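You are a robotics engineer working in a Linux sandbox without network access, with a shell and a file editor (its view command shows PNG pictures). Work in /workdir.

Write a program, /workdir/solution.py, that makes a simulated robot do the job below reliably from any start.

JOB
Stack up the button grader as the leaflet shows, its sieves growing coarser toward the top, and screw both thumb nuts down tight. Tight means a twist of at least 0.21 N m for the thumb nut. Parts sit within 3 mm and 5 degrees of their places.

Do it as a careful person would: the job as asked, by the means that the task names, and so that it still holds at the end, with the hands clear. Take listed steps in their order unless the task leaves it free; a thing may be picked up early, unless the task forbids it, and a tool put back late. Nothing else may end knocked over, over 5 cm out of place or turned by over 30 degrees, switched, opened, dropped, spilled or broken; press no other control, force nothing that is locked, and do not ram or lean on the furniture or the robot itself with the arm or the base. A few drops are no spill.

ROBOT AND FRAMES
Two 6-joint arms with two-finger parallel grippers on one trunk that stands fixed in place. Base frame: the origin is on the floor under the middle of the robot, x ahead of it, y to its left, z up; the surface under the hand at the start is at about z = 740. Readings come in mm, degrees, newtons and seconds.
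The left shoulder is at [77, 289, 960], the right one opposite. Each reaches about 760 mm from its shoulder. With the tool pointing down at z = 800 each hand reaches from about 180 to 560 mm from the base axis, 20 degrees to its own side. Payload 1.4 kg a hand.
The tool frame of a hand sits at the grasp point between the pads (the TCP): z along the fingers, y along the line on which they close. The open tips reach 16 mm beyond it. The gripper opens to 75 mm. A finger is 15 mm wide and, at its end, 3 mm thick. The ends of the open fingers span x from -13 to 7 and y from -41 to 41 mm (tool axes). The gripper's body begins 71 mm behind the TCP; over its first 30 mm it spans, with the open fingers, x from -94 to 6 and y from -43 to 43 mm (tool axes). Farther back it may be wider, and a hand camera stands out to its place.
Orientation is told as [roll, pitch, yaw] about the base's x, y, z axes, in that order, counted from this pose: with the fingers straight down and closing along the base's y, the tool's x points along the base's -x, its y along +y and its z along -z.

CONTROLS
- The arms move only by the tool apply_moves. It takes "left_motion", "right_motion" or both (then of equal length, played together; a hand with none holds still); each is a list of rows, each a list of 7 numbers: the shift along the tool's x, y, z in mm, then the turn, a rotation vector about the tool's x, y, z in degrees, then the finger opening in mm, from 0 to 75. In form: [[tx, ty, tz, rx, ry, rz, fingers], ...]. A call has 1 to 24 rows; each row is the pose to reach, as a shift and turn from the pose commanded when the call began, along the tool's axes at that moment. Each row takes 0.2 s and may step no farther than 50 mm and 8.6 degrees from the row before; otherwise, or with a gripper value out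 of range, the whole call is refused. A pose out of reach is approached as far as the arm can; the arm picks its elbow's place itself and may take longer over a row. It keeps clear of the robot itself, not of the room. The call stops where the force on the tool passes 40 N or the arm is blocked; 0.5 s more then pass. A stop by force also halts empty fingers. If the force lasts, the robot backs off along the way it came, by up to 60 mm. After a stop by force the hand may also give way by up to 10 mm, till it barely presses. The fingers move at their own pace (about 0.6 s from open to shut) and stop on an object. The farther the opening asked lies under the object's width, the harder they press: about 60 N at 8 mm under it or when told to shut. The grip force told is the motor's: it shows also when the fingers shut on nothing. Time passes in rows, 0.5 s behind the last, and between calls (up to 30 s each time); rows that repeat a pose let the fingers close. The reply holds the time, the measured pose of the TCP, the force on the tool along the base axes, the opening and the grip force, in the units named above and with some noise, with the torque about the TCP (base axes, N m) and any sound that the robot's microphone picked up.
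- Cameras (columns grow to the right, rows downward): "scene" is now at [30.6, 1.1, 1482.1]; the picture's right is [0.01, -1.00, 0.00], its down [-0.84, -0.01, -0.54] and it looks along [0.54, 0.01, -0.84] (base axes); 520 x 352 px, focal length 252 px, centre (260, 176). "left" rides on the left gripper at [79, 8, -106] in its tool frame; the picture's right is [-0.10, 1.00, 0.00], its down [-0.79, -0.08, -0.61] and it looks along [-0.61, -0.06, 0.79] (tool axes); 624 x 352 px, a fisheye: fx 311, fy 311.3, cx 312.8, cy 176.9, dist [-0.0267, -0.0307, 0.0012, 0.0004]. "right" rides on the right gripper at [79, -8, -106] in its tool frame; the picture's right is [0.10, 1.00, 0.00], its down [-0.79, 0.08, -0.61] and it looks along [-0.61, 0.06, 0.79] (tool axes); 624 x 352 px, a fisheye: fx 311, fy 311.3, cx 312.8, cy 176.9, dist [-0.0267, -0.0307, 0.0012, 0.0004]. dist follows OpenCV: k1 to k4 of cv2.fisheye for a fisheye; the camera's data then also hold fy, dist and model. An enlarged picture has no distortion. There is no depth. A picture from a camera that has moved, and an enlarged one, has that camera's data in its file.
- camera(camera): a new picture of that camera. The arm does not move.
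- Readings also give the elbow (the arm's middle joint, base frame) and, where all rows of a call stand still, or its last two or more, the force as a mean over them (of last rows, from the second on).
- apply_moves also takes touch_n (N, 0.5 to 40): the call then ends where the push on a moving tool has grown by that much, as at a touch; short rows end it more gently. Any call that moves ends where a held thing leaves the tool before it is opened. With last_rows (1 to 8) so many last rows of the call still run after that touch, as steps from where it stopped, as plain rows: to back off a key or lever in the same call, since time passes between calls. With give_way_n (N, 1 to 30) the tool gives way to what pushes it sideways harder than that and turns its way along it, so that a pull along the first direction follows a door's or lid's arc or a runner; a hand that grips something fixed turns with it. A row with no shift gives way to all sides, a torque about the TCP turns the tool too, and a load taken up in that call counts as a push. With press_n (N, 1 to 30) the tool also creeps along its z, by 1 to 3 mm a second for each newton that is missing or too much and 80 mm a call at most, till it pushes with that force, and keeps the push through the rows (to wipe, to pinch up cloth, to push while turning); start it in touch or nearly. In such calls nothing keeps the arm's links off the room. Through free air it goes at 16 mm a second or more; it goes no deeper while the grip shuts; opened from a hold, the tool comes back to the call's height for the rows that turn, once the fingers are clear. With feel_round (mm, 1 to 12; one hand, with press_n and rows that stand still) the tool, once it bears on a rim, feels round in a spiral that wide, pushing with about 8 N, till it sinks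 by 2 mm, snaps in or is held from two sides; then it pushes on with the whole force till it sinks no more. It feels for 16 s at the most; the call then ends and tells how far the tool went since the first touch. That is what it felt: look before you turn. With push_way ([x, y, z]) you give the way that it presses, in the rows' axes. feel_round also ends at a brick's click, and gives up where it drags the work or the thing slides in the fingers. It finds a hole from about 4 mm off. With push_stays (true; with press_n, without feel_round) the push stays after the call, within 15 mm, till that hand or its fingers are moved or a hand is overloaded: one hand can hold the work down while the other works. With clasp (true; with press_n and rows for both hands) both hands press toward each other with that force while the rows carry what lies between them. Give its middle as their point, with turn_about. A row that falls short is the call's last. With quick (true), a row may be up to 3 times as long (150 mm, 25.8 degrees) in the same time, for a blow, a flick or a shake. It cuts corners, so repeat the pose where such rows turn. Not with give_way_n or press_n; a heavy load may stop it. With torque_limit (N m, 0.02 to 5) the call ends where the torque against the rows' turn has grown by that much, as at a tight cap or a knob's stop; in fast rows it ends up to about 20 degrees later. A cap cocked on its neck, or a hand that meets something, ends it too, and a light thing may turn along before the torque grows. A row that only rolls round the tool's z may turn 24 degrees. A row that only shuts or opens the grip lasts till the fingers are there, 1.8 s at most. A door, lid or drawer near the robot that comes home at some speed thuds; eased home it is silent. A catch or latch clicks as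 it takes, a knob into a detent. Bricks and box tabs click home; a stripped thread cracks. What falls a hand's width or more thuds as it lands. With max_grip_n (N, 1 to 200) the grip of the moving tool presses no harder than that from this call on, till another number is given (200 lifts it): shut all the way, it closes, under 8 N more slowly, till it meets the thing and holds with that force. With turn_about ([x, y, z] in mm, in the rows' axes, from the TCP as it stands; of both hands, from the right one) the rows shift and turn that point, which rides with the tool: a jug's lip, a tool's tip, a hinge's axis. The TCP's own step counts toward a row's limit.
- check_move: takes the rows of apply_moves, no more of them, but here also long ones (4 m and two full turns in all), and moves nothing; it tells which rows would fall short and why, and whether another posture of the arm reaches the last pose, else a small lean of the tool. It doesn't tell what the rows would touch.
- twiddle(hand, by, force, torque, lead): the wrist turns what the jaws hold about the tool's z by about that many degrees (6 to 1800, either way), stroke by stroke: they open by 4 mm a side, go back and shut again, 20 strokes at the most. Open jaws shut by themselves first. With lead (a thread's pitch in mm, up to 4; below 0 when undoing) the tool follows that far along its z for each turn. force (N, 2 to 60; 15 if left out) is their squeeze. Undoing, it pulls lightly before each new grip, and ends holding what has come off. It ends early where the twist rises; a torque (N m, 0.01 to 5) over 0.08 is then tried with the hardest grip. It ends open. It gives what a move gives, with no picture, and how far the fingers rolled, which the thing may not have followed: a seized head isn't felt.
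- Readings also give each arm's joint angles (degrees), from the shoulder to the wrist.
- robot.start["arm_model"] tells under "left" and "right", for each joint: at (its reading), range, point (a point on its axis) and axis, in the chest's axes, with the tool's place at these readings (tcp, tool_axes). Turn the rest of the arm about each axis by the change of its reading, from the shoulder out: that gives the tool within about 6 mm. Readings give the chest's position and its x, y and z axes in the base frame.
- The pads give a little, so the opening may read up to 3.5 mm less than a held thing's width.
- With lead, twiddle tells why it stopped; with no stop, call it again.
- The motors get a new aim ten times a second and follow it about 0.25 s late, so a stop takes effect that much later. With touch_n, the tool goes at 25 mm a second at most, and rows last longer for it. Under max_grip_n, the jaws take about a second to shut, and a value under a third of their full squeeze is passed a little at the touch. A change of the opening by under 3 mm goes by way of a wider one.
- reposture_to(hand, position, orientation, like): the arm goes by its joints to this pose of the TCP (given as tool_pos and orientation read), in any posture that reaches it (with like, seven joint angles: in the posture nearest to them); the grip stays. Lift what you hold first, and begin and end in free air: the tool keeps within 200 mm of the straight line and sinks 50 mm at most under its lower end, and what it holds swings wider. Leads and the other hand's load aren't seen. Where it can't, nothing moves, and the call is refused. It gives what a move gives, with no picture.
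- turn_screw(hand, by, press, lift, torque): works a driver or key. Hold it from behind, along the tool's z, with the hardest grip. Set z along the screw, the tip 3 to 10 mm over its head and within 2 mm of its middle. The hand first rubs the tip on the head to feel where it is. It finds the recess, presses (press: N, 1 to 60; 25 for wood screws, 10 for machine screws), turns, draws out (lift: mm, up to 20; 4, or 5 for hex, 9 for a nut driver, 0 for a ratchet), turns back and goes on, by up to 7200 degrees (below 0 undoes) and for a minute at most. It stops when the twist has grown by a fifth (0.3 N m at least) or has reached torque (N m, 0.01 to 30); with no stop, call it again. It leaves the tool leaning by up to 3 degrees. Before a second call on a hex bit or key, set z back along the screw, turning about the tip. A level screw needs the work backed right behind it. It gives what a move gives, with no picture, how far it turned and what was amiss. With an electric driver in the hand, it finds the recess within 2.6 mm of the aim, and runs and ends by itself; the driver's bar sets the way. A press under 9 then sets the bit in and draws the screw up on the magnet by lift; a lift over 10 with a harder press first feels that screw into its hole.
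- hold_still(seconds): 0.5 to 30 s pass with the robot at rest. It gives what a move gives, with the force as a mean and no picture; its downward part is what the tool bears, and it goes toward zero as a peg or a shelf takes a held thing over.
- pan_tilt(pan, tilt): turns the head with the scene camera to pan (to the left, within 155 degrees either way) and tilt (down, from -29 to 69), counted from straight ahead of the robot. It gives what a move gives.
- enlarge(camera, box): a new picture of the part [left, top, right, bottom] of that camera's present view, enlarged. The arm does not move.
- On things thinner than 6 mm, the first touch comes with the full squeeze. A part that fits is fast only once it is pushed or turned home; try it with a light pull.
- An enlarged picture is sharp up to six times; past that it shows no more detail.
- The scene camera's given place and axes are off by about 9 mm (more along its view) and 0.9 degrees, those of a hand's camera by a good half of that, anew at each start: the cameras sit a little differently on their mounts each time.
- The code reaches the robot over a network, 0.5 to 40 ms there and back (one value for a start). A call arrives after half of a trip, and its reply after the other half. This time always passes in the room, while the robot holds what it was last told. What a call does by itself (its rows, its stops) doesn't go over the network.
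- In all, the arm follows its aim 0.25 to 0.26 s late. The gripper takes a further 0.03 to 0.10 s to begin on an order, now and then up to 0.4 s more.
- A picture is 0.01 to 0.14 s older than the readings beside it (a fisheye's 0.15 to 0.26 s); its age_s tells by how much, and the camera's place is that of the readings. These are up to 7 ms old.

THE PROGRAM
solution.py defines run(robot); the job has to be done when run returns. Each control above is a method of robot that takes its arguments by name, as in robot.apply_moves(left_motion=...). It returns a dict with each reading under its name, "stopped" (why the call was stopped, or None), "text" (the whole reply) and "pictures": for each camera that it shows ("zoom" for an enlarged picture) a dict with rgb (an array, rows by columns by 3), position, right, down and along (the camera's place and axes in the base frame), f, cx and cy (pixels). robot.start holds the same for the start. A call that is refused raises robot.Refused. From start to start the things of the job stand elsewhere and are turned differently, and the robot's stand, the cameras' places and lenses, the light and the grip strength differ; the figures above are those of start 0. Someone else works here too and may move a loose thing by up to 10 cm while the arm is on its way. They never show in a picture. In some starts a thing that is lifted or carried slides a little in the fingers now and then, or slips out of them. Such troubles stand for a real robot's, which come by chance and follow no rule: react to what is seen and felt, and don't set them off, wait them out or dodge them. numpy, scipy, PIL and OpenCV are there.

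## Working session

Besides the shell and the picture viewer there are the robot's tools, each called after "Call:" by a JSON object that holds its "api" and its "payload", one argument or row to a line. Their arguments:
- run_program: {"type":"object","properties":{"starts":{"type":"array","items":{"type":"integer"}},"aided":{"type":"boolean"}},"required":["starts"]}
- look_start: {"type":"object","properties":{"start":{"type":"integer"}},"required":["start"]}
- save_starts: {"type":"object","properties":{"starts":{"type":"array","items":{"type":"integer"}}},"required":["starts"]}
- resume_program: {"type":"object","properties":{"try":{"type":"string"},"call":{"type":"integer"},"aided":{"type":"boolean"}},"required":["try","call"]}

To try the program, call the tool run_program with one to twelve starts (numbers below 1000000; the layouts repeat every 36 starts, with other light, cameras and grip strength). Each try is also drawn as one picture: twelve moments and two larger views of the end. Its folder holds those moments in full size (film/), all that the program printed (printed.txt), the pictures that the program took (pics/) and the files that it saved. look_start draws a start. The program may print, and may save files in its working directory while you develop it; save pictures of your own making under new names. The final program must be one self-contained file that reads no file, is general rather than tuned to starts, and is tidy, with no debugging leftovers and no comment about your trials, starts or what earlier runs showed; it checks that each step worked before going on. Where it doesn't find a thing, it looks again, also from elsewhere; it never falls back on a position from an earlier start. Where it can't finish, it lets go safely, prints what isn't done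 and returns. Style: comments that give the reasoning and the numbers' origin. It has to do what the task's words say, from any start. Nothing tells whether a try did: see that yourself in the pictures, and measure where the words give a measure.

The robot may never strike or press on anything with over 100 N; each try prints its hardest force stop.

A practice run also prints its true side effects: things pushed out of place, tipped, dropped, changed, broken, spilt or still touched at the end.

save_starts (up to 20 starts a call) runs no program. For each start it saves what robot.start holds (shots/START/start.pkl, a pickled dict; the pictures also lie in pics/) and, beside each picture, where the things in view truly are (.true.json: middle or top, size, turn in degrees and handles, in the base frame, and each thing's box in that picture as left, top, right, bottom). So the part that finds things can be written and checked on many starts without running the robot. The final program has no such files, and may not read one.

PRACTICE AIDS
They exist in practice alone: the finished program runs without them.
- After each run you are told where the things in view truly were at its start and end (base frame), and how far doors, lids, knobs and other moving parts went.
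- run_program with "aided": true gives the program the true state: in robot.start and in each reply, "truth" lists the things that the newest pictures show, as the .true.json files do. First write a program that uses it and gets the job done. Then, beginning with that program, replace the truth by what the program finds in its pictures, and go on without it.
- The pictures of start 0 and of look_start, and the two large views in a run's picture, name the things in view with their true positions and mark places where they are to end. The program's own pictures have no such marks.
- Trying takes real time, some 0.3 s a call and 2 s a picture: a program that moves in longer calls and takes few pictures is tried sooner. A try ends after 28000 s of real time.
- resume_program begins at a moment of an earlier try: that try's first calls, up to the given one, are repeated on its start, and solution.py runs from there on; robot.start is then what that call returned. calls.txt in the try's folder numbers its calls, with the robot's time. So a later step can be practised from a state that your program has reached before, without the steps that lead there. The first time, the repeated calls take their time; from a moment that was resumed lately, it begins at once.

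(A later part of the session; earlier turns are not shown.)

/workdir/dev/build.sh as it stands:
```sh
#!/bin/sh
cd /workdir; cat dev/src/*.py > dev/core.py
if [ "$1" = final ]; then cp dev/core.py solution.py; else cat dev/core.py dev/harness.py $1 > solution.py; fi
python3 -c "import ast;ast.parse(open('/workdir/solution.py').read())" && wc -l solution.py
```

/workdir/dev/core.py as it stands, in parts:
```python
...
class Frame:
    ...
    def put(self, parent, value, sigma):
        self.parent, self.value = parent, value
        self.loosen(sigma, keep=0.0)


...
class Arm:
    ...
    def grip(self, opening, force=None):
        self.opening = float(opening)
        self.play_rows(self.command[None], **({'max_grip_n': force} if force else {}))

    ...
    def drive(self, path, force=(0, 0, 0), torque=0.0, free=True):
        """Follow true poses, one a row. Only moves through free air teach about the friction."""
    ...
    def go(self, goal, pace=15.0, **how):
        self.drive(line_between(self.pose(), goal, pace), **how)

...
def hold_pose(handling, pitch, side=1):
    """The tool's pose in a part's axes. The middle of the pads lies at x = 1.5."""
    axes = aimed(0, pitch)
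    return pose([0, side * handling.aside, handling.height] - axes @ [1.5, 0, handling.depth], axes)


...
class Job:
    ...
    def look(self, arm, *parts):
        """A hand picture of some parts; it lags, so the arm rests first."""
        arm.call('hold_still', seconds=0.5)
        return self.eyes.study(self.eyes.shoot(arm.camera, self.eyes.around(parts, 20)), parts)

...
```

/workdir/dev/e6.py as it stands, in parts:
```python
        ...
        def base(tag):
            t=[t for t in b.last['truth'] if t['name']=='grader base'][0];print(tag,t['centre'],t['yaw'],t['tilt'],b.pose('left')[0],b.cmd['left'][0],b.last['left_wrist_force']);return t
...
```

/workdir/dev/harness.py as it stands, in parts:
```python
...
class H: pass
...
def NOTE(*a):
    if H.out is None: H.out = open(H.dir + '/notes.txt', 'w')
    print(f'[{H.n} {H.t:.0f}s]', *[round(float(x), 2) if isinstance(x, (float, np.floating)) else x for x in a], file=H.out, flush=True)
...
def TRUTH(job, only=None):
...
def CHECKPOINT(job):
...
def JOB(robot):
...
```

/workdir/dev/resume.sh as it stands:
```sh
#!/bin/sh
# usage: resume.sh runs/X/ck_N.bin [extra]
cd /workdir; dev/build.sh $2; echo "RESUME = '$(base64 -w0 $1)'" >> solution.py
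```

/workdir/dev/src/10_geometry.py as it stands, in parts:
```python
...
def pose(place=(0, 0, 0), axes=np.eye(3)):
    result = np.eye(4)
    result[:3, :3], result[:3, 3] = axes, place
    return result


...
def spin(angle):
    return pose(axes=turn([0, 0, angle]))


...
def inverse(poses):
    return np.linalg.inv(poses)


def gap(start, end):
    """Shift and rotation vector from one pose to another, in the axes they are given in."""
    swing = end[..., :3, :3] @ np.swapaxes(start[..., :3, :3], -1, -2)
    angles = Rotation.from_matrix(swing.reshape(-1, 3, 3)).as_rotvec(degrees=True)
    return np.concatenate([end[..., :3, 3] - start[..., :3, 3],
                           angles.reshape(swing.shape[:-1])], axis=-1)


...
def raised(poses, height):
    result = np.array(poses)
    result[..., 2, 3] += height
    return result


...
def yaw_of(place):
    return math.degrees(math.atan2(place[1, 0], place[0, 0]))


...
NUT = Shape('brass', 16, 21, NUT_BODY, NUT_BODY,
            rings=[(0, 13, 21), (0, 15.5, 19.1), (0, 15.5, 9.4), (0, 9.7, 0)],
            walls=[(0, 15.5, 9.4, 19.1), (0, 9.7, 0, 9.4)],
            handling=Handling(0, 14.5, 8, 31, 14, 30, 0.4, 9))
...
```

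```bash
cd /workdir; cat dev/src/40_arm.py dev/src/45_room.py
```

```text
# ---------------------------------------------------------------------------------- the arms

JOINTS = [0, 1, 3, 4, 5, 6]     # of the seven readings, the third is no joint
# Measured per joint, shoulder to wrist, in degrees: how far the command must lead before the
# joint gives, how much a stop scatters, half the play between motor and link, and the droop for
# each 100 mm of lever that the gripper's weight has. The stiffness is in N m a degree.
FRICTION = np.array([0.22, 1.05, 0.5, 0.5, 0.52, 0.38])
SCATTER = np.array([0.06, 0.2, 0.33, 0.3, 0.13, 0.12])
PLAY = np.array([0.15, 0.04, 0.025, 0.06, 0.08, 0.04])
DROOP = np.array([0, 0.14, -0.1, 0.5, 0.8, 0])
STIFFNESS = np.radians([80, 80, 80, 5, 5, 5])
EASY = np.array([0, 30, 90, 30, 90, 0.0])       # mid-range posture, elbow up


class Chain:
    """The arm as its readings have it, for many postures at once."""

    def __init__(self, model, chest):
        self.axes = unit(np.array(model['axis'])[JOINTS])
        self.points = np.array(model['point'])[JOINTS] + chest
        self.zero, self.limits = np.array(model['at'])[JOINTS], np.array(model['range'])[JOINTS].T
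        left, _, right = np.linalg.svd(np.array(model['tool_axes']).T)
        self.tool = pose(np.add(model['tcp'], chest), left @ right)
        self.screws = np.zeros((6, 4, 4))
        for screw, axis, point in zip(self.screws, self.axes, self.points):
            screw[:3, :3], screw[:3, 3] = skew(axis), np.cross(point, axis)

    def forward(self, angles):
        """The tool's pose, and how it shifts and turns for a degree of each joint."""
        swing = np.radians(angles - self.zero)[..., None, None]
        steps = (np.eye(4) + np.sin(swing) * self.screws
                 + (1 - np.cos(swing)) * (self.screws @ self.screws))
        for k in range(1, 6):
            steps[..., k, :, :] = steps[..., k - 1, :, :] @ steps[..., k, :, :]
        tool = steps[..., 5, :, :] @ self.tool
        axes = (steps[..., :3, :3] @ self.axes[..., None])[..., 0]
        arms = tool[..., None, :3, 3] - carry(steps, self.points[:, None])[..., 0, :]
        return tool, np.swapaxes(np.concatenate([np.radians(np.cross(axes, arms)), axes], -1),
                                 -1, -2)

    def solve(self, goals, seed=None):
        """Joint angles for each pose by damped Newton steps; NaN where there are none."""
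        angles = np.tile(EASY if seed is None else seed, (len(goals), 1))
        if seed is None:
            wrist = carry(goals, [[-44, 0, -168]])[:, 0] - self.points[0]
            angles[:, 0] = self.axes[0, 2] * np.degrees(np.arctan2(wrist[:, 1], wrist[:, 0]))
        busy = np.arange(len(goals))
        for _ in range(30):
            tool, slopes = self.forward(angles[busy])
            miss, back = gap(tool, goals[busy]), np.swapaxes(slopes, 1, 2)
            step = np.linalg.solve(back @ slopes + 1e-3 * np.eye(6), back @ miss[..., None])[..., 0]
            step *= np.minimum(1, 20 / (abs(step).max(1, keepdims=True) + 1e-9))
            # Under 16 degrees the elbow would flip over.
            angles[busy] = np.maximum(angles[busy] + step, [-400, -400, 16, -400, 1, -400])
            busy = busy[abs(miss).max(1) > 2e-3]
            if not len(busy):
                break
        angles[busy] = np.nan
        return angles

    def strain(self, angles):
        """A cost for postures near the joints' ends, a straight elbow or a folded wrist."""
        room = np.minimum(angles - self.limits[0], self.limits[1] - angles).min(-1)
        room = np.minimum(room, angles[..., 2] - 24)
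        cost = (np.exp((12 - room.clip(0)) / 6) + ((angles[..., 4] - 90) / 55) ** 4
                + ((angles[..., 4] - 90) / 80) ** 2)
        return np.where(room > 6, cost, np.inf)


class Links:
    """The true end of an arm: its base sits askew, and its joints are offset, loose and droop.

    The spreads are those found by comparing hand pictures of the table with the readings.
    """

    def __init__(self, belief, chain):
        self.chain, self.shoulder = chain, pose(chain.points[0])
        self.root = Frame(belief, None, self.shoulder @ nudge([0, 0, -2, 0, -0.9, 0]),
                          [9, 9, 3, 0.35, 0.5, 0.35])
        self.value = np.r_[np.zeros(6), PLAY, DROOP]
        belief.enrol(self, np.r_[0.8, 0.8, 0.8, 2.2, 2.2, 2.2, 0.01 + PLAY / 3,
                                 0, 0.1, 0.2, 0.35, 0.2, 0])
        self.motors, self.slack = chain.zero.copy(), np.zeros(6)

    @staticmethod
    def corrected(value, error):
        return value + error

    def play(self):
        return np.maximum(self.value[6:12], 0.005)

    def follow(self, motors):
        """A motor that turns back first crosses the play: slack runs from -1 to 1."""
        self.slack = np.clip(self.slack + (motors - self.motors) / self.play(), -1, 1)
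        self.motors = motors

    def levers(self, angles):
        """The lever of the gripper's weight on each joint, in 100 mm."""
        tool, slopes = self.chain.forward(angles)
        weight = (tool[..., :3, :3] @ [-44, 0, -110])[..., None]
        rise = (np.degrees(slopes[..., 2, :]) + slopes[..., 3, :] * weight[..., 1, :]
                - slopes[..., 4, :] * weight[..., 0, :])
        return -rise / 100

    def bend(self, angles):
        return self.value[:6] + self.value[12:] * self.levers(angles)

    def angles(self):
        return self.motors + self.bend(self.motors) - self.value[6:12] * self.slack

    def footing(self):
        return self.root.pose() @ inverse(self.shoulder)

    def pose(self):
        return self.footing() @ self.chain.forward(self.angles())[0]

    def jacobian(self):
        tool, slopes = self.chain.forward(self.angles())
        slopes = np.kron(np.eye(2), tool[:3, :3].T) @ slopes
        result = transfer(inverse(self.shoulder) @ tool) @ self.root.jacobian()
        result[:, self.slots] += np.c_[slopes, -slopes * self.slack,
                                       slopes * self.levers(self.motors)]
        return result


def tool_reading(reply, name):
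    axes = Rotation.from_euler('xyz', reply[name + '_orientation'], degrees=True).as_matrix()
    return pose(reply[name + '_tool_pos'], axes @ DOWN)


def line_between(start, end, pace):
    """Poses on a straight way, at most pace mm apart, that ease in at the end."""
    step = gap(start, end)
    far = max(length(step[:3]), 4 * length(step[3:]))       # 4 mm count as much as a degree
    marks, stride = [far], 2.0
    while marks[-1] > stride + 1:
        marks.append(marks[-1] - stride)
        stride = min(pace, 2.5 * stride)
    return [shifted(start, step * mark / (far + 1e-9)) for mark in reversed(marks)]


class Gripper(Frame):
    """The fingers. As a parent, it holds a part."""

    shape = gripper(75.0)


class Arm:
    """One arm with its gripper and camera. Goals are true poses of the fingers."""

    WANDER = loose(0.5, 0.1)    # what the model of Links leaves unexplained between postures
    LEAD_DOUBT = np.array([np.diag(pair) ** 2 for pair in zip(SCATTER / 2, FRICTION / 8)])

    def __init__(self, robot, belief, name):
        self.robot, self.name, self.side = robot, name, 1 if name == 'left' else -1
        start = robot.start
        self.chain = Chain(start['arm_model'][name], start['chest position'])
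        self.links = Links(belief, self.chain)
        self.wander = Frame(belief, self.links, np.eye(4), self.WANDER)
        self.hand = Gripper(belief, self.wander, np.eye(4), loose(0.7, 0.25))
        self.command, picture = tool_reading(start, name), start['pictures'][name]
        self.camera = Camera(belief, name, picture, self.wander,
                             inverse(self.command) @ camera_pose(picture),
                             [3.5, 3.5, 6.5, 0.4, 0.4, 0.4])
        self.opening, self.width, self.held = 75.0, 75.0, None
        # A joint that last moved one way needs the lead middle + way * friction to go on. Both
        # change with the posture, so a small filter for each joint learns them as it moves.
        self.way, self.lead = np.ones(6), np.c_[[0, -0.15, -0.2, 0, 0, 0], FRICTION]
        self.lead_cov = self.LEAD_DOUBT.copy()
        self.berth, self.parked = pose([230, 470 * self.side, 990], aimed(40 * self.side, 0)), False

    def pose(self):
        return self.hand.pose()

    def call(self, control, **arguments):
        reply = getattr(self.robot, control)(**arguments)
        # The pose is read more finely than the joint angles, so they are worked out from it.
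        motors = np.array(reply[self.name + '_joint angles'])[JOINTS]
        exact = self.chain.solve(tool_reading(reply, self.name)[None], motors)[0]
        motors = exact if abs(exact - motors).max() < 0.5 else motors
        travel = length(motors - self.links.motors)
        self.links.follow(motors)
        keep = math.exp(-travel / 40)
        self.wander.value = nudge(keep * gap(np.eye(4), self.wander.value))
        self.wander.loosen(self.WANDER * math.sqrt(1.01 - keep ** 2), keep)
        self.lead_cov += (self.LEAD_DOUBT - self.lead_cov) * min(travel / 300, 1)
        width = reply[self.name + '_width']
        if abs(width - self.width) > 0.4:
            self.hand.shape = gripper(max(width, 0.0))
        self.width, self.reply = width, reply
        return reply

    def reposture(self, goal, like):
        """Go by the joints to a pose as read. After it the commanded pose is known for sure."""
        angles = Rotation.from_matrix(goal[:3, :3] @ DOWN).as_euler('xyz', degrees=True)
        before = self.links.motors
        self.call('reposture_to', hand=self.name, position=goal[:3, 3].tolist(),
                  orientation=angles.tolist(), like=np.insert(like, 2, 0).tolist())
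        moved = self.links.motors - before
        self.command, self.way = goal, np.where(abs(moved) > SCATTER, np.sign(moved), self.way)

    def play_rows(self, aims, **limits):
        """Send commanded poses, in as many rows and calls as it takes."""
        self.parked, commands = False, [self.command]
        for aim in aims:
            last, step = commands[-1], gap(commands[-1], aim)
            count = int(max(length(step[:3]) / 45, length(step[3:]) / 8)) + 1    # a row's limits
            commands += [shifted(last, step * k / count) for k in range(1, count + 1)]
        for first in range(1, len(commands), 24):
            batch = np.array(commands[first:first + 24])
            rows = np.c_[gap(np.eye(4), inverse(self.command) @ batch), [self.opening] * len(batch)]
            reply = self.call('apply_moves', **{self.name + '_motion': rows.tolist()}, **limits)
            self.command = batch[-1]
            if reply['stopped']:
                self.command = tool_reading(reply, self.name)
                try:
                    self.reposture(self.command, self.links.motors)
                except self.robot.Refused:
                    pass
                raise Trouble(f"the {self.name} arm stopped: {reply['stopped']}")

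    def grip(self, opening, force=None):
        self.opening = float(opening)
        self.play_rows(self.command[None], **({'max_grip_n': force} if force else {}))

    def angles_for(self, goals):
        tip = inverse(self.wander.value @ self.hand.value)
        return self.chain.solve(inverse(self.links.footing()) @ np.array(goals) @ tip)

    def poses_for(self, angles):
        tip = self.wander.value @ self.hand.value
        return self.links.footing() @ self.chain.forward(angles)[0] @ tip

    def give(self, angles, force, torque):
        """How far the joints yield when the hand bears its load and pushes through its middle."""
        tool, slopes = self.chain.forward(angles)
        force, middle = np.array(force, float), np.zeros(3)
        if self.held:
            force[2] += self.held.shape.handling.weight
            middle = carry(self.held.value, [[0, 0, self.held.shape.height / 2]])[0]
        moment = np.cross(tool[..., :3, :3] @ middle, force) / 1000 + [0, 0, torque]
        return (np.degrees(force @ slopes[..., :3, :]) / 1000
                + (moment[..., None] * slopes[..., 3:, :]).sum(-2)) / STIFFNESS

    def drive(self, path, force=(0, 0, 0), torque=0.0, free=True):
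        """Follow true poses, one a row. Only moves through free air teach about the friction."""
        angles = self.angles_for(path)
        if not np.isfinite(angles).all():
            raise Trouble(f'a pose is out of the {self.name} arm\'s reach')
        anchor, ways = self.links.angles(), []
        for posture in angles:
            change = posture - anchor
            self.way = np.where(change * self.way < -SCATTER / 3, -self.way, self.way)
            pressing = change * self.way > 0
            anchor = np.where(pressing, posture, anchor)
            ways.append(self.way)
        give = self.give(angles, force, torque)
        aims = (angles - self.links.bend(angles) + give + self.lead[:, 0]
                + np.array(ways) * (self.lead[:, 1] + self.links.play()))
        aims = aims.clip(self.chain.limits[0] + 0.5, self.chain.limits[1] - 0.5)
        before = self.links.motors
        self.play_rows(self.chain.forward(aims)[0])
        if free:
            sliding = pressing & (abs(self.links.motors - before) > 2 * SCATTER)
            self.learn(aims[-1] - give[-1] - self.links.motors, sliding)

    def learn(self, leads, sliding):
        for k in np.flatnonzero(sliding):
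            row, cov = np.array([1, self.way[k]]), self.lead_cov[k]
            gain = cov @ row / (row @ cov @ row + SCATTER[k] ** 2)
            self.lead[k] += gain * np.clip(leads[k] - row @ self.lead[k], -1, 1)
            self.lead_cov[k] = cov - np.outer(gain, row @ cov)

    def go(self, goal, pace=15.0, **how):
        self.drive(line_between(self.pose(), goal, pace), **how)

    def settle(self, goal, within, tries=4):
        """Every stop scatters by about a millimetre, so try again till one falls close enough."""
        for _ in range(tries):
            if length(gap(self.pose(), goal) * [1, 1, 0.6, 0.7, 0.7, 0.7]) < within:
                break
            self.go(goal, 8.0)

    def park(self):
        """Beside the table, where the arm hides nothing from the scene camera."""
        self.reposture(self.berth, self.chain.solve(self.berth[None])[0])
        self.parked = True


# ---------------------------------------------------------------------------------- planning

HEADINGS = np.arange(-120, 121, 8.0)
PITCHES = (0, 10, 20, 28, 35, 41, 46, 50)   # beyond 50 degrees the hand camera meets the table
FOREIGN_HEIGHT = 75     # allowed for whatever lies beside the work; clothes stand 65 mm high
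TIPS = 12               # so many balls of hand_balls are fingertips


def hand_balls(opening, camera_side):
    """Balls (x, y, z, radius) that fill the hand, from the task's figures and from pictures."""
    def pair(x, y, z, radius):
        return [(x, side * (opening / 2 + y), z, radius) for side in (1, -1)]
    fingers = [(3.5, 1.5, 13, 3), (-3, 1.5, 11, 3), (2, 3, -2, 4), (-8, 3, -2, 4),
               (1, 5, -16, 5.5), (-14, 4, -16, 5.5), (-2, 9, -33, 9), (-22, 7, -33, 9),
               (-5, 13, -55, 13), (-28, 10, -55, 13), (-45, 8, -60, 10)]
    plate = [(x, y, -86, 17) for x in (-78, -55, -32, -9) for y in (-27, 0, 27)]
    wrist = [(-44, 0, -125, 36), (-44, 0, -168, 50), (-44, 0, -230, 45)]
    camera = [(86, 8 * camera_side, -115, 22), (50, 4 * camera_side, -125, 14), (15, 0, -130, 14)]
    return np.array([ball for finger in fingers for ball in pair(*finger)] + plate + wrist + camera)


def load_balls(part):
    """Balls along the outside of a held part, in tool axes."""
    shape = part.shape
    if shape is BAR:
        centres, radius = [(x, y, 6) for x in np.linspace(-77, 77, 13) for y in (-10, 10)], 7
    elif shape.radius > 20:
        centres, radius = [(45 * math.cos(a), 45 * math.sin(a), z)
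                           for a in np.radians(range(0, 360, 15)) for z in (6, 25)], 6
    else:
        centres, radius = [(0, 0, shape.height / 2)], shape.radius
    return np.c_[carry(part.value, centres), [radius] * len(centres)]


def hold_pose(handling, pitch, side=1):
    """The tool's pose in a part's axes. The middle of the pads lies at x = 1.5."""
    axes = aimed(0, pitch)
    return pose([0, side * handling.aside, handling.height] - axes @ [1.5, 0, handling.depth], axes)


def faced(place, headings):
    """A level part's pose at that place, for each heading."""
    return np.array([pose(place[:3, 3]) @ spin(heading) for heading in headings])


def headings_for(part, place):
    """Round parts may face any way; the bar must lie along its place, either way round."""
    if part.shape is not BAR:
        return HEADINGS
    return (yaw_of(place) + np.array([180.0, 0])) % 360 - 180


class Room:
    """Knows what is in a hand's way, and chooses grips and routes that keep clear of it."""

    def __init__(self, parts):
        self.parts = parts
        self.foreign = np.full(GRID.shape[:2], 999.0)
        self.floor = np.ones(GRID.shape[:2], bool)

    def map(self, eyes):
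        """All that is neither wood nor a part is foreign, save the drop in front of the table."""
        ours = np.any([footprint(part, spread=True) < 12 for part in self.parts if part.known], 0)
        other = cv2.morphologyEx(np.uint8(~eyes.clear & ~ours), cv2.MORPH_OPEN, np.ones((9, 9)))
        wood = cv2.morphologyEx(np.uint8(eyes.table & (eyes.clear | ours)), cv2.MORPH_OPEN,
                                np.ones((15, 15)))
        front = np.median(wood.argmax(0)[wood.any(0)]).astype(int)
        self.floor = eyes.table & (other == 0)
        self.floor[:front], other[:front + 10] = False, 0
        self.foreign = CELL * cv2.distanceTransform(1 - other, cv2.DIST_L2, 5)

    def gaps(self, tools, balls, skip=(), table=True):
        """For each pose and ball, the room left to the table and the parts."""
        centres = carry(tools, balls[:, :3])
        gaps = centres[..., 2] - TABLE if table else np.full(centres.shape[:-1], 999.0)
        for part in self.parts:
            if part.known and part not in skip and not isinstance(part.parent, Gripper):
                local = carry(inverse(part.pose()), centres)
                near = ((length(local[..., :2]) < part.shape.radius + balls[:, 3] + 30)
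                        & (local[..., 2] < part.shape.height + balls[:, 3] + 30))
                for solid in part.shape.solids:
                    gaps[near] = np.minimum(gaps[near], solid.distance(local[near]))
        return gaps - balls[:, 3]

    def foreign_gaps(self, tools, balls):
        centres = carry(tools, balls[:, :3])
        cell = ((centres[..., :2] - GRID[0, 0]) / CELL).clip(0, np.subtract(GRID.shape[:2], 1))
        beside = self.foreign[cell[..., 0].astype(int), cell[..., 1].astype(int)]
        return np.maximum(beside, centres[..., 2] - TABLE - FOREIGN_HEIGHT) - balls[:, 3]

    def costs(self, arm, tools, opening, touched, rise):
        """How awkward each pose is to reach from `rise` above; infinite if it cannot be done.

        The fingertips are meant to come close to the table and to the `touched` parts.
        """
        costs = arm.chain.strain(arm.angles_for(tools))
        fine = np.isfinite(costs)
        if fine.any():
            tools, balls = tools[fine], hand_balls(opening, arm.side)
            top = arm.chain.strain(arm.angles_for(raised(tools, rise)))
            column = np.array([raised(tools, lift) for lift in np.arange(0, rise + 1, 12.0)])
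            tips = self.gaps(column, balls[:TIPS], touched, table=False).min((0, 2))
            body = self.gaps(column, balls[TIPS:]).min((0, 2))
            risk = (2 * np.exp(-tips.clip(0) / 3) + 4 * np.exp(-body.clip(0) / 6)
                    + 1.5 * (self.foreign_gaps(tools, balls[TIPS:]).min(1) < 5))
            costs[fine] += np.where((tips > 0.5) & (body > 2), risk + top / 3, np.inf)
        return costs

    def rise_over(self, place):
        """How far a hand has to come straight down to a place: near the rods, past them."""
        near = length(place[:2, 3] - self.parts[0].pose()[:2, 3]) < 150
        return max(60.0, TABLE + ROD_TOP + 20 - place[2, 3]) if near else 60.0

    def end_costs(self, arm, part, hold, place):
        """The headings at which a part may be taken at, or let go at, a place, and their costs."""
        headings, handling = headings_for(part, place), part.shape.handling
        touched = [part] + [other for other in self.parts
                            if other.parent is self.parts[0] and place[2, 3] > TABLE + 5]
        return headings, self.costs(arm, faced(place, headings) @ hold,
                                    handling.width + handling.play, touched, self.rise_over(place))

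    def best_grip(self, arms, part, place):
        """The cheapest (cost, arm, hold, heading at the pick) that can bring a part to a place."""
        best, handling = (np.inf, None, None, None), part.shape.handling
        for arm, pitch, side in itertools.product(arms, PITCHES, (1, -1)[:1 + (handling.aside > 0)]):
            hold, cost = hold_pose(handling, pitch, side), (pitch / 45) ** 2
            if cost < best[0]:
                cost += self.end_costs(arm, part, hold, place)[1].min()
            if cost < best[0]:
                headings, costs = self.end_costs(arm, part, hold, part.pose())
                if cost + costs.min() < best[0]:
                    best = cost + costs.min(), arm, hold, headings[costs.argmin()]
        return best

    def route(self, arm, goal, margin=14.0):
        """Poses on the joints' straight way to a goal, each lifted just enough for the margin.

        Low, because a part that slips out then has less far to fall.
        """
        start, end = arm.links.angles(), arm.angles_for([goal])[0]
        if not np.isfinite(end).all():
            raise Trouble(f"a pose is out of the {arm.name} arm's reach")
        balls = hand_balls(max(arm.opening, arm.width), arm.side)
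        if arm.held:
            balls = np.r_[balls, load_balls(arm.held)]
        count = int(abs((end - start) / [2.2, 3, 3, 5, 5, 7]).max()) + 2    # some 20 mm a step
        path, lifts = arm.poses_for(np.linspace(start, end, count)), np.arange(0, 250, 8.0)
        column = np.array([raised(path, lift) for lift in lifts])
        room = np.minimum(self.gaps(column, balls), self.foreign_gaps(column, balls)).min(2)
        need = path[:, 2, 3] + ((room < margin) * (lifts[:, None] + 8)).max(0)
        # Rise a step early, then by 30 mm a step at most, and never dip between two humps.
        apart = abs(np.arange(count)[:, None] - np.arange(count))
        high = np.where(need > path[:, 2, 3], need, 0)
        need = np.maximum(need, (high - 30 * (apart - 1).clip(0)).max(1))
        need = np.minimum(np.maximum.accumulate(need), np.maximum.accumulate(need[::-1])[::-1])
        path = raised(path, need - path[:, 2, 3])
        return [*line_between(arm.pose(), path[0], 20), *path[1:-1],
                *line_between(path[-2], path[-1], 20), *line_between(path[-1], goal, 20)]
```

```bash
cd /workdir; cat dev/src/50_job.py dev/harness.py dev/x_nut.py dev/lays.py
```

```text
# ----------------------------------------------------------------------------------- the job

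# Poses that turn every joint both ways over the work, to learn an arm's errors from:
# (x, y and heading toward the arm's own side, pitch, finger opening).
VIEWS = ((330, 200, -5, 0, 75), (390, 90, -65, 12, 40), (400, 200, 15, 20, 15),
         (300, 110, -35, 0, 55))


class Job:
    def __init__(self, robot):
        self.robot, self.belief = robot, Belief()
        self.base = Part(self.belief, 'base', BASE)
        self.stack = [Part(self.belief, *entry) for entry in STACK]
        self.parts = [self.base, *self.stack]
        self.arms = [Arm(robot, self.belief, name) for name in ('left', 'right')]
        self.eyes, self.room = Eyes(robot, self.belief, self.parts), Room(self.parts)
        self.eyes.grippers = [arm.hand for arm in self.arms]

    # ---- looking

    def begin(self):
        for arm in self.arms:
            arm.park()
        self.robot.pan_tilt(pan=0, tilt=60)
        picture = self.robot.camera(camera='scene')['pictures']['scene']
        self.scene = Camera(self.belief, 'scene', picture, None, camera_pose(picture),
                            [6, 6, 10, 0.7, 0.7, 0.7])
        self.survey()
        self.room.map(self.eyes)
        for arm in self.arms:
            self.calibrate(arm)

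    def survey(self):
        """With the arms out of the way, look over the table for the parts that are not known."""
        for arm in self.arms:
            self.park(arm)
        tile = np.array(list(itertools.product((-170, 170), (-200, 200), [TABLE])))
        sights = [self.eyes.shoot(self.scene, tile + [x, y, 0])
                  for x in (340, 620) for y in (0, -330, 330)]
        if self.eyes.table is None:
            self.eyes.map_table(sights)
        for part in sorted(self.parts, key=lambda p: (p.shape is not LID, -p.shape.radius)):
            if not part.known:
                self.eyes.find(part, sights)
        NOTE('survey: missing', [p.name for p in self.parts if not p.known]); TRUTH(self)

    def calibrate(self, arm):
        self.use(arm)
        for x, y, heading, pitch, arm.opening in VIEWS:
            self.travel(arm, pose([x, arm.side * y, 960], aimed(arm.side * heading, pitch)))
            arm.call('hold_still', seconds=0.5)
            sight = self.eyes.shoot(arm.camera, carry(arm.camera.pose(),
                                                      [(-0.62, -0.62, 1), (0.62, 0.62, 1)]))
            saved = self.belief.save()
            if self.eyes.absorb(sight, [arm.hand])[arm.hand] < GOOD_FIT:
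                self.belief.restore(saved)
            self.eyes.study(sight)
        TRUTH(self)

    def look(self, arm, *parts):
        """A hand picture of some parts; it lags, so the arm rests first."""
        arm.call('hold_still', seconds=0.5)
        return self.eyes.study(self.eyes.shoot(arm.camera, self.eyes.around(parts, 20)), parts)

    # ---- moving

    def travel(self, arm, goal):
        arm.drive(self.room.route(arm, goal))

    def park(self, arm):
        if not arm.parked:
            self.travel(arm, arm.berth)
            arm.park()

    def use(self, arm):
        """Only one arm is ever over the table."""
        self.park(self.arms[arm is self.arms[0]])

    def pick(self, arm, part, hold, heading):
        handling = part.shape.handling
        self.use(arm)

        def grasp():
            place = part.pose()
            turned = heading - yaw_of(place)
            return place @ spin(180 * round(turned / 180) if part.shape is BAR else turned) @ hold

        rise = self.room.rise_over(part.pose())
        arm.opening = handling.width + handling.play
        self.travel(arm, raised(grasp(), rise))
        for height in (50, 24):
            arm.go(raised(grasp(), height))
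            if part not in self.look(arm, part):
                part.known = False
                raise Trouble(f'the {part.name} is not where it was seen')
        NOTE('settle', arm.settle(raised(grasp(), 20), 0.8))
        arm.go(grasp(), 8)
        NOTE('grasp miss', gap(arm.pose(), grasp()))
        NOTE('settle', arm.settle(grasp(), 1.0, tries=2))
        arm.grip(0, handling.squeeze)
        NOTE('gripped', part.name, arm.width, arm.reply[arm.name + '_grip_force'], gap(arm.pose(), grasp())); TRUTH(self, [part])
        if not -4 < arm.width - handling.width < 2 or arm.width < 0.6:
            raise Trouble(f'the fingers closed to {arm.width} mm on the {part.name}')
        # The pads square the part up across the fingers; along them it stays as it stood.
        slip = (inverse(grasp()) @ arm.pose())[:3, 3] * [1, 0, 1]
        part.put(arm.hand, inverse(hold @ pose(slip)), [1.5 if handling.aside else 0.7, 0.5, 0.7, 1.5, 1.5, 1.5])
        arm.held = part
        arm.go(raised(arm.pose(), rise), free=False)
        if part not in self.look(arm, part):
            raise Trouble(f'the {part.name} is not to be seen in the hand')
        NOTE('in hand', gap(inverse(hold), part.value)); TRUTH(self, [part])

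    def lower(self, arm, seat):
        """Bring the held part over its seat on the base, and set it in."""
        part, handling = arm.held, arm.held.shape.handling
        place = self.base.pose() @ seat
        headings, costs = self.room.end_costs(arm, part, inverse(part.value), place)
        NOTE('place heading', headings[costs.argmin()], costs.min())
        if not np.isfinite(costs.min()):
            raise Trouble(f'the {part.name} cannot be set down as it is held')
        seat = seat @ spin(headings[costs.argmin()] - yaw_of(place))
        below = [other for other in self.parts if other.parent is self.base][-1:] or [self.base]

        def goal(height):
            return raised(self.base.pose() @ seat, height) @ inverse(part.value)

        def miss():
            return gap(self.base.pose() @ seat, part.pose())

        self.travel(arm, goal(self.room.rise_over(place)))
        self.look(arm, part, self.base)
        for attempt in range(5):
            for height in (25, 6):
                arm.go(goal(handling.entry + height), 10)
                part.loosen(loose(0.3, 0.5))
                NOTE('seen', [p.name for p in self.look(arm, part, *below)], miss()); TRUTH(self, [part, *below])
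            NOTE('settle', arm.settle(goal(handling.entry + 2.5), 0.5), miss())
            if part.shape is NUT:
                return seat
            arm.go(goal(-2), 4, free=False, force=(0, 0, -1 - handling.weight))
            NOTE('down', miss(), arm.reply[arm.name + '_wrist_force'])
            part.loosen(loose(0.3, 1))
            self.look(arm, part, *below)
            NOTE('down seen', miss()); TRUTH(self, [part, *below])
            if miss()[2] < 2.5:
                return seat
        raise Trouble(f'the {part.name} does not go into its seat')

    def release(self, arm, seat):
        part, handling = arm.held, arm.held.shape.handling
        arm.held = None
        arm.grip(handling.width + handling.play)
        part.put(self.base, seat, [0.5, 0.5, 1.0, 1.2, 1.2, 0.5])
        start = arm.pose()
        arm.go(raised(start, 45), 10, free=False)
        seen = self.look(arm, part)
        off = gap(seat, part.value)
        NOTE('released', part.name, part in seen, off); TRUTH(self, [part, self.base])
        arm.go(raised(start, self.room.rise_over(part.pose())))
        part.put(self.base, seat, [0.25, 0.25, 0.1, 0.1, 0.1, 0.3])

    def fit(self, part, seat):
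        for attempt in range(3):
            try:
                if not all(other.known for other in (part, self.base)):
                    self.survey()
                cost, arm, hold, heading = self.room.best_grip(self.arms, part, self.base.pose() @ seat)
                NOTE('PLAN', part.name, cost, arm and (arm.name, tilt_of(hold @ pose(axes=DOWN)), heading))
                self.pick(arm, part, hold, heading)
                self.release(arm, self.lower(arm, seat))
                return
            except Trouble as trouble:
                NOTE('TROUBLE', trouble)
                if part.known:
                    raise

    def do(self):
        if not hasattr(self, 'scene'):
            self.begin()
        for k, part in enumerate(self.stack[:9]):
            if part.parent is not self.base:
                CHECKPOINT(self)
                self.fit(part, pose([0 if k < 7 else ROD_X * (1, -1)[k % 2], 0, part.level]))
        CHECKPOINT(self)


def run(robot):
    JOB(robot).do()


# ============================== development harness (never part of the final program)
import os, pickle, time, traceback, sys
np.set_printoptions(precision=2, suppress=True, linewidth=200)
class H: pass
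H.n = 0; H.log = []; H.truth = None; H.pic = 0; H.out = None; H.t = 0; H.job = None; H.dir = '.'
def NOTE(*a):
    if H.out is None: H.out = open(H.dir + '/notes.txt', 'w')
    print(f'[{H.n} {H.t:.0f}s]', *[round(float(x), 2) if isinstance(x, (float, np.floating)) else x for x in a], file=H.out, flush=True)
TN = {'base': 'grader base', 'lid': 'grader lid'}
def TRUTH(job, only=None):
    if not H.truth: return
    out = []
    for p in job.parts:
        if not p.known or (only and p not in only): continue
        c = carry(p.pose(), [[0, 0, p.shape.height / 2]])[0]
        ts = [t for t in H.truth if t['name'] == TN.get(p.name, p.name)]
        if not ts: continue
        t = min(ts, key=lambda t: length(np.array(t['centre']) - c)); d = c - t['centre']
        out.append(f"{p.name[:4]}({d[0]:.1f},{d[1]:.1f},{d[2]:.1f}" + (f" t{t['tilt']}" if t.get('tilt') else '') + ')')
    NOTE('  err', ' '.join(out))
class Spy:
    def __init__(s, robot): s.r = robot; s.start = robot.start; s.Refused = robot.Refused
    def __getattr__(s, name):
        if name.startswith('__') or name == 'r': raise AttributeError(name)
        def f(**k):
            try: r = getattr(s.r, name)(**k)
            except s.r.Refused as e:
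                NOTE('REFUSED', name, e); H.log.append((name, k, str(e))); raise
            H.n += 1; H.t = r.get('t', H.t)
            if r.get('truth'): H.truth = r['truth']
            if 'pictures' in r and r['pictures']:
                H.rgb = list(r['pictures'].values())[0]['rgb']; H.pic += 1
            for ln in r.get('text', '').split('\n'):
                if name not in ('enlarge', 'camera') and not ln.startswith(('t:', 'left_', 'right_', 'chest', 'head pan', 'left joints', 'right joints')) and ln.strip(): NOTE('  TEXT', ln[:300])
            H.log.append((name, k, r)); return r
        return f
import io, base64, zlib
RESUME = None
def _consts():
    c = {'BASE': BASE, 'LID': LID, 'BAR': BAR, 'COLLAR': COLLAR, 'NUT': NUT}
    c.update({f'T{k}': e[1] for k, e in enumerate(STACK[:5])}); return c
def CHECKPOINT(job):
    ids = {id(v): k for k, v in _consts().items()}
    for a in job.arms:
        if hasattr(a, 'reply'): a.reply = {k: v for k, v in a.reply.items() if k != 'pictures'}
    seen = {}
    def enc(o):
        if isinstance(o, Spy): return ('@', 'robot')
        if id(o) in ids: return ('@', ids[id(o)])
        if isinstance(o, (list, tuple)): return ('L' if isinstance(o, list) else 'T', [enc(x) for x in o]) if o is not job.parts else ('P', 0)
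        if globals().get(type(o).__name__) is type(o) and hasattr(o, '__dict__'):
            if id(o) in seen: return ('R', id(o))
            seen[id(o)] = 1
            return ('O', id(o), type(o).__name__, {k: enc(v) for k, v in o.__dict__.items()})
        return ('V', o)
    data = enc(job), [id(p) for p in job.parts], H.n, H.pic
    open(f'{H.dir}/ck_{H.n}.bin', 'wb').write(zlib.compress(pickle.dumps(data))); NOTE('CHECKPOINT', H.n)
def JOB(robot):
    if not RESUME: return Job(robot)
    data, pids, H.n0, H.pic = pickle.loads(zlib.decompress(base64.b64decode(RESUME)))
    objs, parts, c = {}, [], dict(_consts(), robot=robot)
    def dec(e):
        k = e[0]
        if k == '@': return c[e[1]]
        if k == 'P': return parts
        if k in 'LT': return (list if k == 'L' else tuple)(dec(x) for x in e[1])
        if k == 'R': return objs[e[1]]
        if k == 'O':
            o = objs[e[1]] = object.__new__(globals()[e[2]])
            for n, v in e[3].items(): o.__dict__[n] = dec(v)
            return o
        return e[1]
    job = dec(data); parts += [objs[i] for i in pids]; H.n = H.n0
    return job
_absorb = Eyes.absorb
def absorb(self, sight, things):
    sc = _absorb(self, sight, things)
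    sight.count = getattr(sight, 'count', 0) + 1
    NOTE(f'  fit p{H.pic}.{sight.count} {sight.camera.name} f={sight.focal:.0f}', ' '.join(f"{getattr(t, 'name', 'hand')[:4]}={v:.2f}" for t, v in sc.items()))
    im = np.clip(sight.image, 0, 255).astype(np.uint8)[..., ::-1].copy()
    for l in self.outlines(sight, things):
        if not len(l.pixels): continue
        l.search(l.fine)
        for u, b, t, o in zip(l.pixels, l.border, l.trust, l.offsets):
            cv2.circle(im, (int(u[0] * 16), int(u[1] * 16)), 20, ((0, 255, 0) if b else (255, 255, 0)) if t > 0 and abs(o) < .7 * l.fine else (0, 0, 255), -1, cv2.LINE_AA, 4)
    os.makedirs(H.dir + '/fit', exist_ok=True); cv2.imwrite(f'{H.dir}/fit/{H.pic}.{sight.count}.jpg', im)
    return sc
Eyes.absorb = absorb
_run = run
def run(robot):
    t0 = time.process_time()
    try: _run(Spy(robot))
    except Exception: NOTE(traceback.format_exc()); print(traceback.format_exc()[-600:])
    finally:
        NOTE('cpu', time.process_time() - t0, 'pictures', H.pic)
        if H.dir == '.': pickle.dump((robot.start, H.log), open('log.pkl', 'wb'))

def T(job, nut):
    ts = [t for t in H.truth if t['name'] == 'thumb nut']; t = max(ts, key=lambda t: t['centre'][2]) if ts else None
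    b = [t for t in H.truth if t['name'] == 'grader base']
    NOTE('   truth', t and (t['centre'], t['yaw'], t['tilt']), b and (b[0]['centre'], b[0]['yaw'], b[0]['tilt']))
def _run(robot):
    j = JOB(robot)
    for a in j.arms: a.lead, a.lead_cov = np.c_[[0, -0.15, -0.2, 0, 0, 0], FRICTION], Arm.LEAD_DOUBT.copy()
    nut = j.stack[9]; seat = pose([ROD_X, 0, 166]); place = j.base.pose() @ seat
    NOTE(place[:3, 3], nut.pose()[:3, 3])
    best = None
    for arm in j.arms:
        for pitch in PITCHES[:-1]:
            hold = hold_pose(NUT.handling, pitch)
            c = j.room.costs(arm, faced(place, HEADINGS) @ hold, 45, j.parts, 24); ok = c < 2.5
            hs, pc = j.room.end_costs(arm, nut, hold, nut.pose())
            0 and NOTE(arm.name, pitch, HEADINGS[ok][[0, -1]] if ok.any() else None, ok.sum(), pc.min())
            if pc.min() < 3 and (best is None or ok.sum() > best[0] + 1): best = ok.sum(), arm, hold, hs[pc.argmin()], HEADINGS[ok]
    _, arm, hold, heading, hs = best
    j.pick(arm, nut, hold, heading)
    def goal(h, heading): return pose(raised(j.base.pose() @ seat, h)[:3, 3]) @ spin(heading) @ inverse(nut.value)
    def miss(): m = gap(j.base.pose() @ seat, nut.pose()); m[5] = yaw_of(nut.pose()); m[3:5] = nut.pose()[:2, 2] * 57.3; return m
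    j.travel(arm, goal(40, hs[len(hs) // 2])); j.look(arm, nut, j.base)
    arm.drive([goal(30, h) for h in np.arange(hs[len(hs) // 2], hs[-1], 4)])
    for h in (30, 14):
        arm.go(goal(h, hs[-1]), 8); nut.loosen(loose(0.3, 0.5))
        NOTE('seen', [p.name for p in j.look(arm, nut, j.stack[7])], miss()); T(j, nut)
    arm.settle(goal(12, hs[-1]), 0.8, 6); NOTE('settled', miss())
    j.x = arm.name, hs, seat
    CHECKPOINT(j)
    for h in (9, 7, 5):
        arm.go(goal(h, hs[-1]), 2, free=False); NOTE('down', h, miss(), arm.reply[arm.name + '_wrist_force'])
        j.look(arm, nut, j.stack[7]); NOTE('   seen', miss()); T(j, nut)
    for h0, h1 in zip(hs[::-3], hs[::-3][1:]):
        arm.drive([goal(5, h) for h in np.linspace(h0, h1, 5)[1:]], free=False); NOTE('turn', h1, miss(), arm.reply[arm.name + '_wrist_force'], arm.reply[arm.name + '_moment'])
        j.look(arm, nut, j.stack[7]); NOTE('   seen', miss()); T(j, nut)
    for h in (9, 12, 16):
        arm.go(goal(h, h1), 2, free=False); NOTE('up', h, miss(), arm.reply[arm.name + '_wrist_force'])
        j.look(arm, nut, j.stack[7]); NOTE('   seen', miss()); T(j, nut)
import sys,pickle,numpy as np,time
sys.path.insert(0,'/workdir')
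import solution as S
LAY=pickle.load(open('/workdir/dev/layouts.pkl','rb'))
def job(n):
    class R: start=pickle.load(open(f'/workdir/shots/{n}/start.pkl','rb'))
    j=S.Job(R());used=[]
    for p in j.parts:
        t=[t for t in LAY[n] if t['name']==S.TN.get(p.name,p.name) and t not in used]
        if t: t=t[0];used.append(t);p.put(None,S.pose([*t['centre'][:2],740])@S.spin(t['yaw']),S.sliding(.5,.7));p.known=True
    j.room=S.Room(j.parts)
    return j
def stroke(j,x):
    best=(0,)
    for arm in j.arms:
        for pitch in (0,10,20,28,35,41,46,50,56,62):
            pl=j.base.pose()@S.pose([x,0,166]);c=j.room.costs(arm,S.faced(pl,S.HEADINGS)@S.hold_pose(S.NUT.handling,pitch),40,j.parts,24)<3
            run=max(map(len,''.join('x' if k else ' ' for k in c).split() or ['']))
            if run*8-8>best[0]+16: best=(run*8-8,arm.name[0],pitch)
    return best
def feas(n,dx=0):
    j=job(n);j.base.value[0,3]-=dx;out=[]
    for k,p in enumerate(j.stack):
        x=0 if k<7 else 67*(1,-1)[k%2];seat=S.pose([x,0,p.level])
        if p.known:
            c,arm,hold,h=j.room.best_grip(j.arms,p,j.base.pose()@seat)
            out.append(f"{arm.name[0]}{S.tilt_of(hold@S.pose(axes=S.DOWN)):02.0f}:{c:<4.1f}" if arm else '  XX    ')
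        else: out.append('   -    ')
        p.put(j.base,seat,np.zeros(6));p.known=True
    b=j.base.pose();return f"{n:2} ({b[0,3]:.0f},{b[1,3]:4.0f},{S.yaw_of(b)%180:3.0f}) "+' '.join(out)+f" {stroke(j,67)} {stroke(j,-67)}"
if __name__=='__main__':
    import multiprocessing as mp
    with mp.Pool(2) as P:
        for o in P.imap(feas,range(20)): print(o)
```

```bash
cd /workdir; grep -v "  fit p" runs/020_start0/notes.txt | cut -c1-200 | tail -60; tail -5 runs/020_start0/calls.txt; sed -n 445,452p runs/020_start0/calls.txt | cut -c1-200; cat runs/020_start0/printed.txt | tail -20
```

```text
[417 0s] [534.2   18.71 906.  ] [322.13  61.72 739.95]
[429 549s] settle None
[430 550s] grasp miss [-0.39 -0.7  -0.11 -0.19 -0.13 -0.27]
[430 550s] settle None
[431 552s] gripped thumb nut 31.0 28.9 [ 0.27 -1.67  0.85  0.    0.1  -0.31]
[431 552s]   err thum(-8.9,-5.3,-0.6)
[434 555s] in hand [-0.91  0.13  0.51  0.07  0.91 -0.08]
[434 555s]   err thum(-8.4,-3.8,-0.5)
[442 569s] seen ['base', 'pink sieve', 'teal sieve', 'purple sieve', 'lid', 'clamp bar', 'collar', 'collar', 'thumb nut'] [ 1.03  0.04 29.77  0.47 -0.08 24.07]
[442 569s]    truth ([543.0, 24.0, 947.0], 56.0, 1) ([540.0, -43.0, 828.0], -92.0, 0)
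[445 572s] seen ['base', 'pink sieve', 'teal sieve', 'purple sieve', 'lid', 'clamp bar', 'collar', 'collar', 'thumb nut'] [-0.48  0.33 10.08  0.63 -0.51 24.16]
[445 572s]    truth ([542.0, 24.0, 928.0], 56.0, 1) ([540.0, -43.0, 828.0], -92.0, 0)
[449 577s] settled [-0.09 -0.69 12.46  0.03 -0.05 23.76]
[449 577s] CHECKPOINT 449
[450 578s] down 9 [-0.09 -0.38 10.56 -0.09  0.22 24.08] [2.0, -2.4, -0.8]
[452 579s]    seen [ 0.09 -0.39 10.41  0.06  0.14 24.03]
[452 579s]    truth ([542.0, 24.0, 928.0], 56.0, 2) ([540.0, -43.0, 828.0], -92.0, 0)
[453 581s] down 7 [ 0.94 -0.59 10.05 -0.18  0.24 24.01] [3.9, -5.2, 0.7]
[455 582s]    seen [ 1.04 -0.36  9.89 -0.05  0.19 23.98]
[455 582s]    truth ([543.0, 24.0, 928.0], 56.0, 2) ([540.0, -43.0, 828.0], -92.0, 0)
[456 584s] down 5 [ 0.87  0.22  7.12 -0.42  0.3  24.1 ] [8.7, -9.1, 1.5]
[458 585s]    seen [ 1.09  0.19  6.8  -0.18  0.26 24.07]
[458 585s]    truth ([542.0, 24.0, 924.0], 56.0, 0) ([540.0, -43.0, 828.0], -92.0, 0)
[459 587s] turn 0.0 [ 1.27  0.08  7.55 -0.33  0.21  0.44] [5.2, -4.6, 0.0] [-0.05, -0.02, 0.1]
[461 588s]    seen [ 1.06 -0.03  6.84 -0.08  0.29  0.55]
[461 588s]    truth ([542.0, 24.0, 924.0], 32.0, 0) ([540.0, -43.0, 828.0], -92.0, 0)
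[462 590s] turn -24.0 [  0.89  -0.53   7.23  -0.2    0.2  -23.54] [5.7, -4.1, -0.6] [0.01, 0.18, 0.13]
[464 591s]    seen [  0.95  -0.29   6.61   0.27   0.19 -23.46]
[464 591s]    truth ([542.0, 24.0, 924.0], 8.0, 0) ([540.0, -43.0, 828.0], -92.0, 0)
[465 594s] turn -48.0 [  0.71  -0.33   6.91  -0.02   0.23 -47.49] [-5.5, 1.6, -2.2] [-0.01, -0.01, 0.08]
[467 595s]    seen [  0.6   -0.11   6.69   0.51  -0.17 -47.38]
[467 595s]    truth ([542.0, 24.0, 924.0], -16.0, 0) ([540.0, -43.0, 828.0], -92.0, 0)
[468 597s] turn -72.0 [  0.42  -0.09   6.95   0.03   0.14 -71.65] [-7.3, 1.8, -1.8] [-0.06, -0.06, 0.09]
[470 598s]    seen [  0.55   0.14   6.72   0.27  -0.33 -71.67]
[470 598s]    truth ([542.0, 24.0, 924.0], -40.0, 0) ([540.0, -43.0, 828.0], -92.0, 0)
[471 600s] up 9 [  0.26   0.32   7.02   0.11  -0.23 -71.66] [5.5, -2.8, -2.2]
[473 601s]    seen [  0.48   0.41   6.82   0.24  -0.38 -71.67]
[473 601s]    truth ([542.0, 24.0, 924.0], -40.0, 0) ([540.0, -43.0, 828.0], -92.0, 0)
[474 603s] up 12 [  0.54   0.38   6.95   0.24  -0.37 -71.66] [-0.2, -1.3, -5.9]
[476 604s]    seen [  0.51   0.52   6.83   0.29  -0.47 -71.68]
[476 604s]    truth ([542.0, 24.0, 924.0], -40.0, 0) ([540.0, -43.0, 828.0], -92.0, 0)
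[477 606s] up 16 [  0.65   0.59   7.23   0.23  -0.49 -71.72] [-1.0, -1.3, -8.9]
[479 607s]    seen [  0.54   0.76   6.92   0.28  -0.62 -71.73]
[479 607s]    truth ([542.0, 24.0, 924.0], -40.0, 0) ([540.0, -43.0, 828.0], -92.0, 0)
[479 607s] cpu 13.73 pictures 115
475 603.7 s hold_still
476 603.7 s enlarge
477 606.0 s apply_moves
478 607.0 s hold_still
479 607.1 s enlarge
445 572.5 s enlarge
446 574.3 s apply_moves
447 575.1 s apply_moves
448 575.9 s apply_moves
449 576.6 s apply_moves
450 577.6 s apply_moves
451 578.7 s hold_still
452 578.7 s enlarge
```

```bash
cd /workdir; cat > dev/x_nut2.py <<'EOF'

def T(job, tag=''):
    ts = [t for t in H.truth if t['name'] == 'thumb nut']; t = max(ts, key=lambda t: t['centre'][2]) if ts else None
    b = [t for t in H.truth if t['name'] == 'grader base']
    return t and (t['centre'], t['yaw'], t['tilt']), b and (b[0]['centre'], b[0]['yaw'], b[0]['tilt'])
def _run(robot):
    j = JOB(robot)
    name, hs, seat = j.x; arm = j.arms[name == 'right']; nut = j.stack[9]
    hold = inverse(nut.value)
    def goal(h, heading): return pose(raised(j.base.pose() @ seat, h)[:3, 3]) @ spin(heading) @ hold
    def miss():
        p = arm.pose() @ inverse(hold); m = gap(j.base.pose() @ seat, p); m[5] = yaw_of(p); m[3:5] = p[:2, 2] * 57.3; return m
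    def F(): return arm.reply[arm.name + '_wrist_force'], arm.reply[arm.name + '_moment'], arm.width
    for h in (9, 7, 5):
        arm.go(goal(h, hs[-1]), 2, free=False)
    NOTE('down', miss(), F())
    hi, lo, h = hs[-1], hs[0], 6.8
    def swing(h, a, b, step, free): arm.drive([goal(h, x) for x in np.linspace(a, b, int(abs(a - b) / step) + 2)[1:]], free=free)
    swing(6, hi, lo, 7, False); NOTE('first', miss(), F(), T(j))
    arm.held = None; nut.put(j.base, raised(seat, 6.5), [0.3, 0.3, 0.5, 0.2, 0.2, 0.5])
    h -= 1.25 * (hi - lo) / 360
    hold = hold_pose(NUT.handling, 46)
    for k in range(15):
        arm.grip(45); swing(h, lo, hi, 7, True); m0 = miss(); arm.grip(0, 30); m1 = miss()
        h -= 1.25 * (hi - lo) / 360
        swing(h, hi, lo, 7, False); NOTE('stroke', k, h, m0, m1, miss(), F(), T(j))
        if k % 5 == 4:
            arm.grip(45); NOTE('seen', [p.name for p in j.look(arm, nut)], gap(seat, nut.value)); TRUTH(j, [nut, j.base])
    j.y = h
    CHECKPOINT(j)
    for k in range(9):
        arm.grip(45); swing(h, lo, hi, 7, True); arm.grip(0, 30); NOTE('gripped', k, h, miss(), F())
        for x in np.arange(hi - 8, lo - 1, -8):
            h = max(0, h - 1.25 * 8 / 360)
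            arm.drive([goal(h, x + 4), goal(h, x)], free=False); m = miss(); NOTE('  step', x, m[5] - x, m[:5], F(), T(j))
            if m[5] - x > 2.5:
                j.z = x, h
                CHECKPOINT(j)
                j.look(arm, nut, j.base); NOTE(T(j)); return
EOF
dev/resume.sh runs/020_start0/ck_449.bin dev/x_nut2.py
```

```text
1508 solution.py
```

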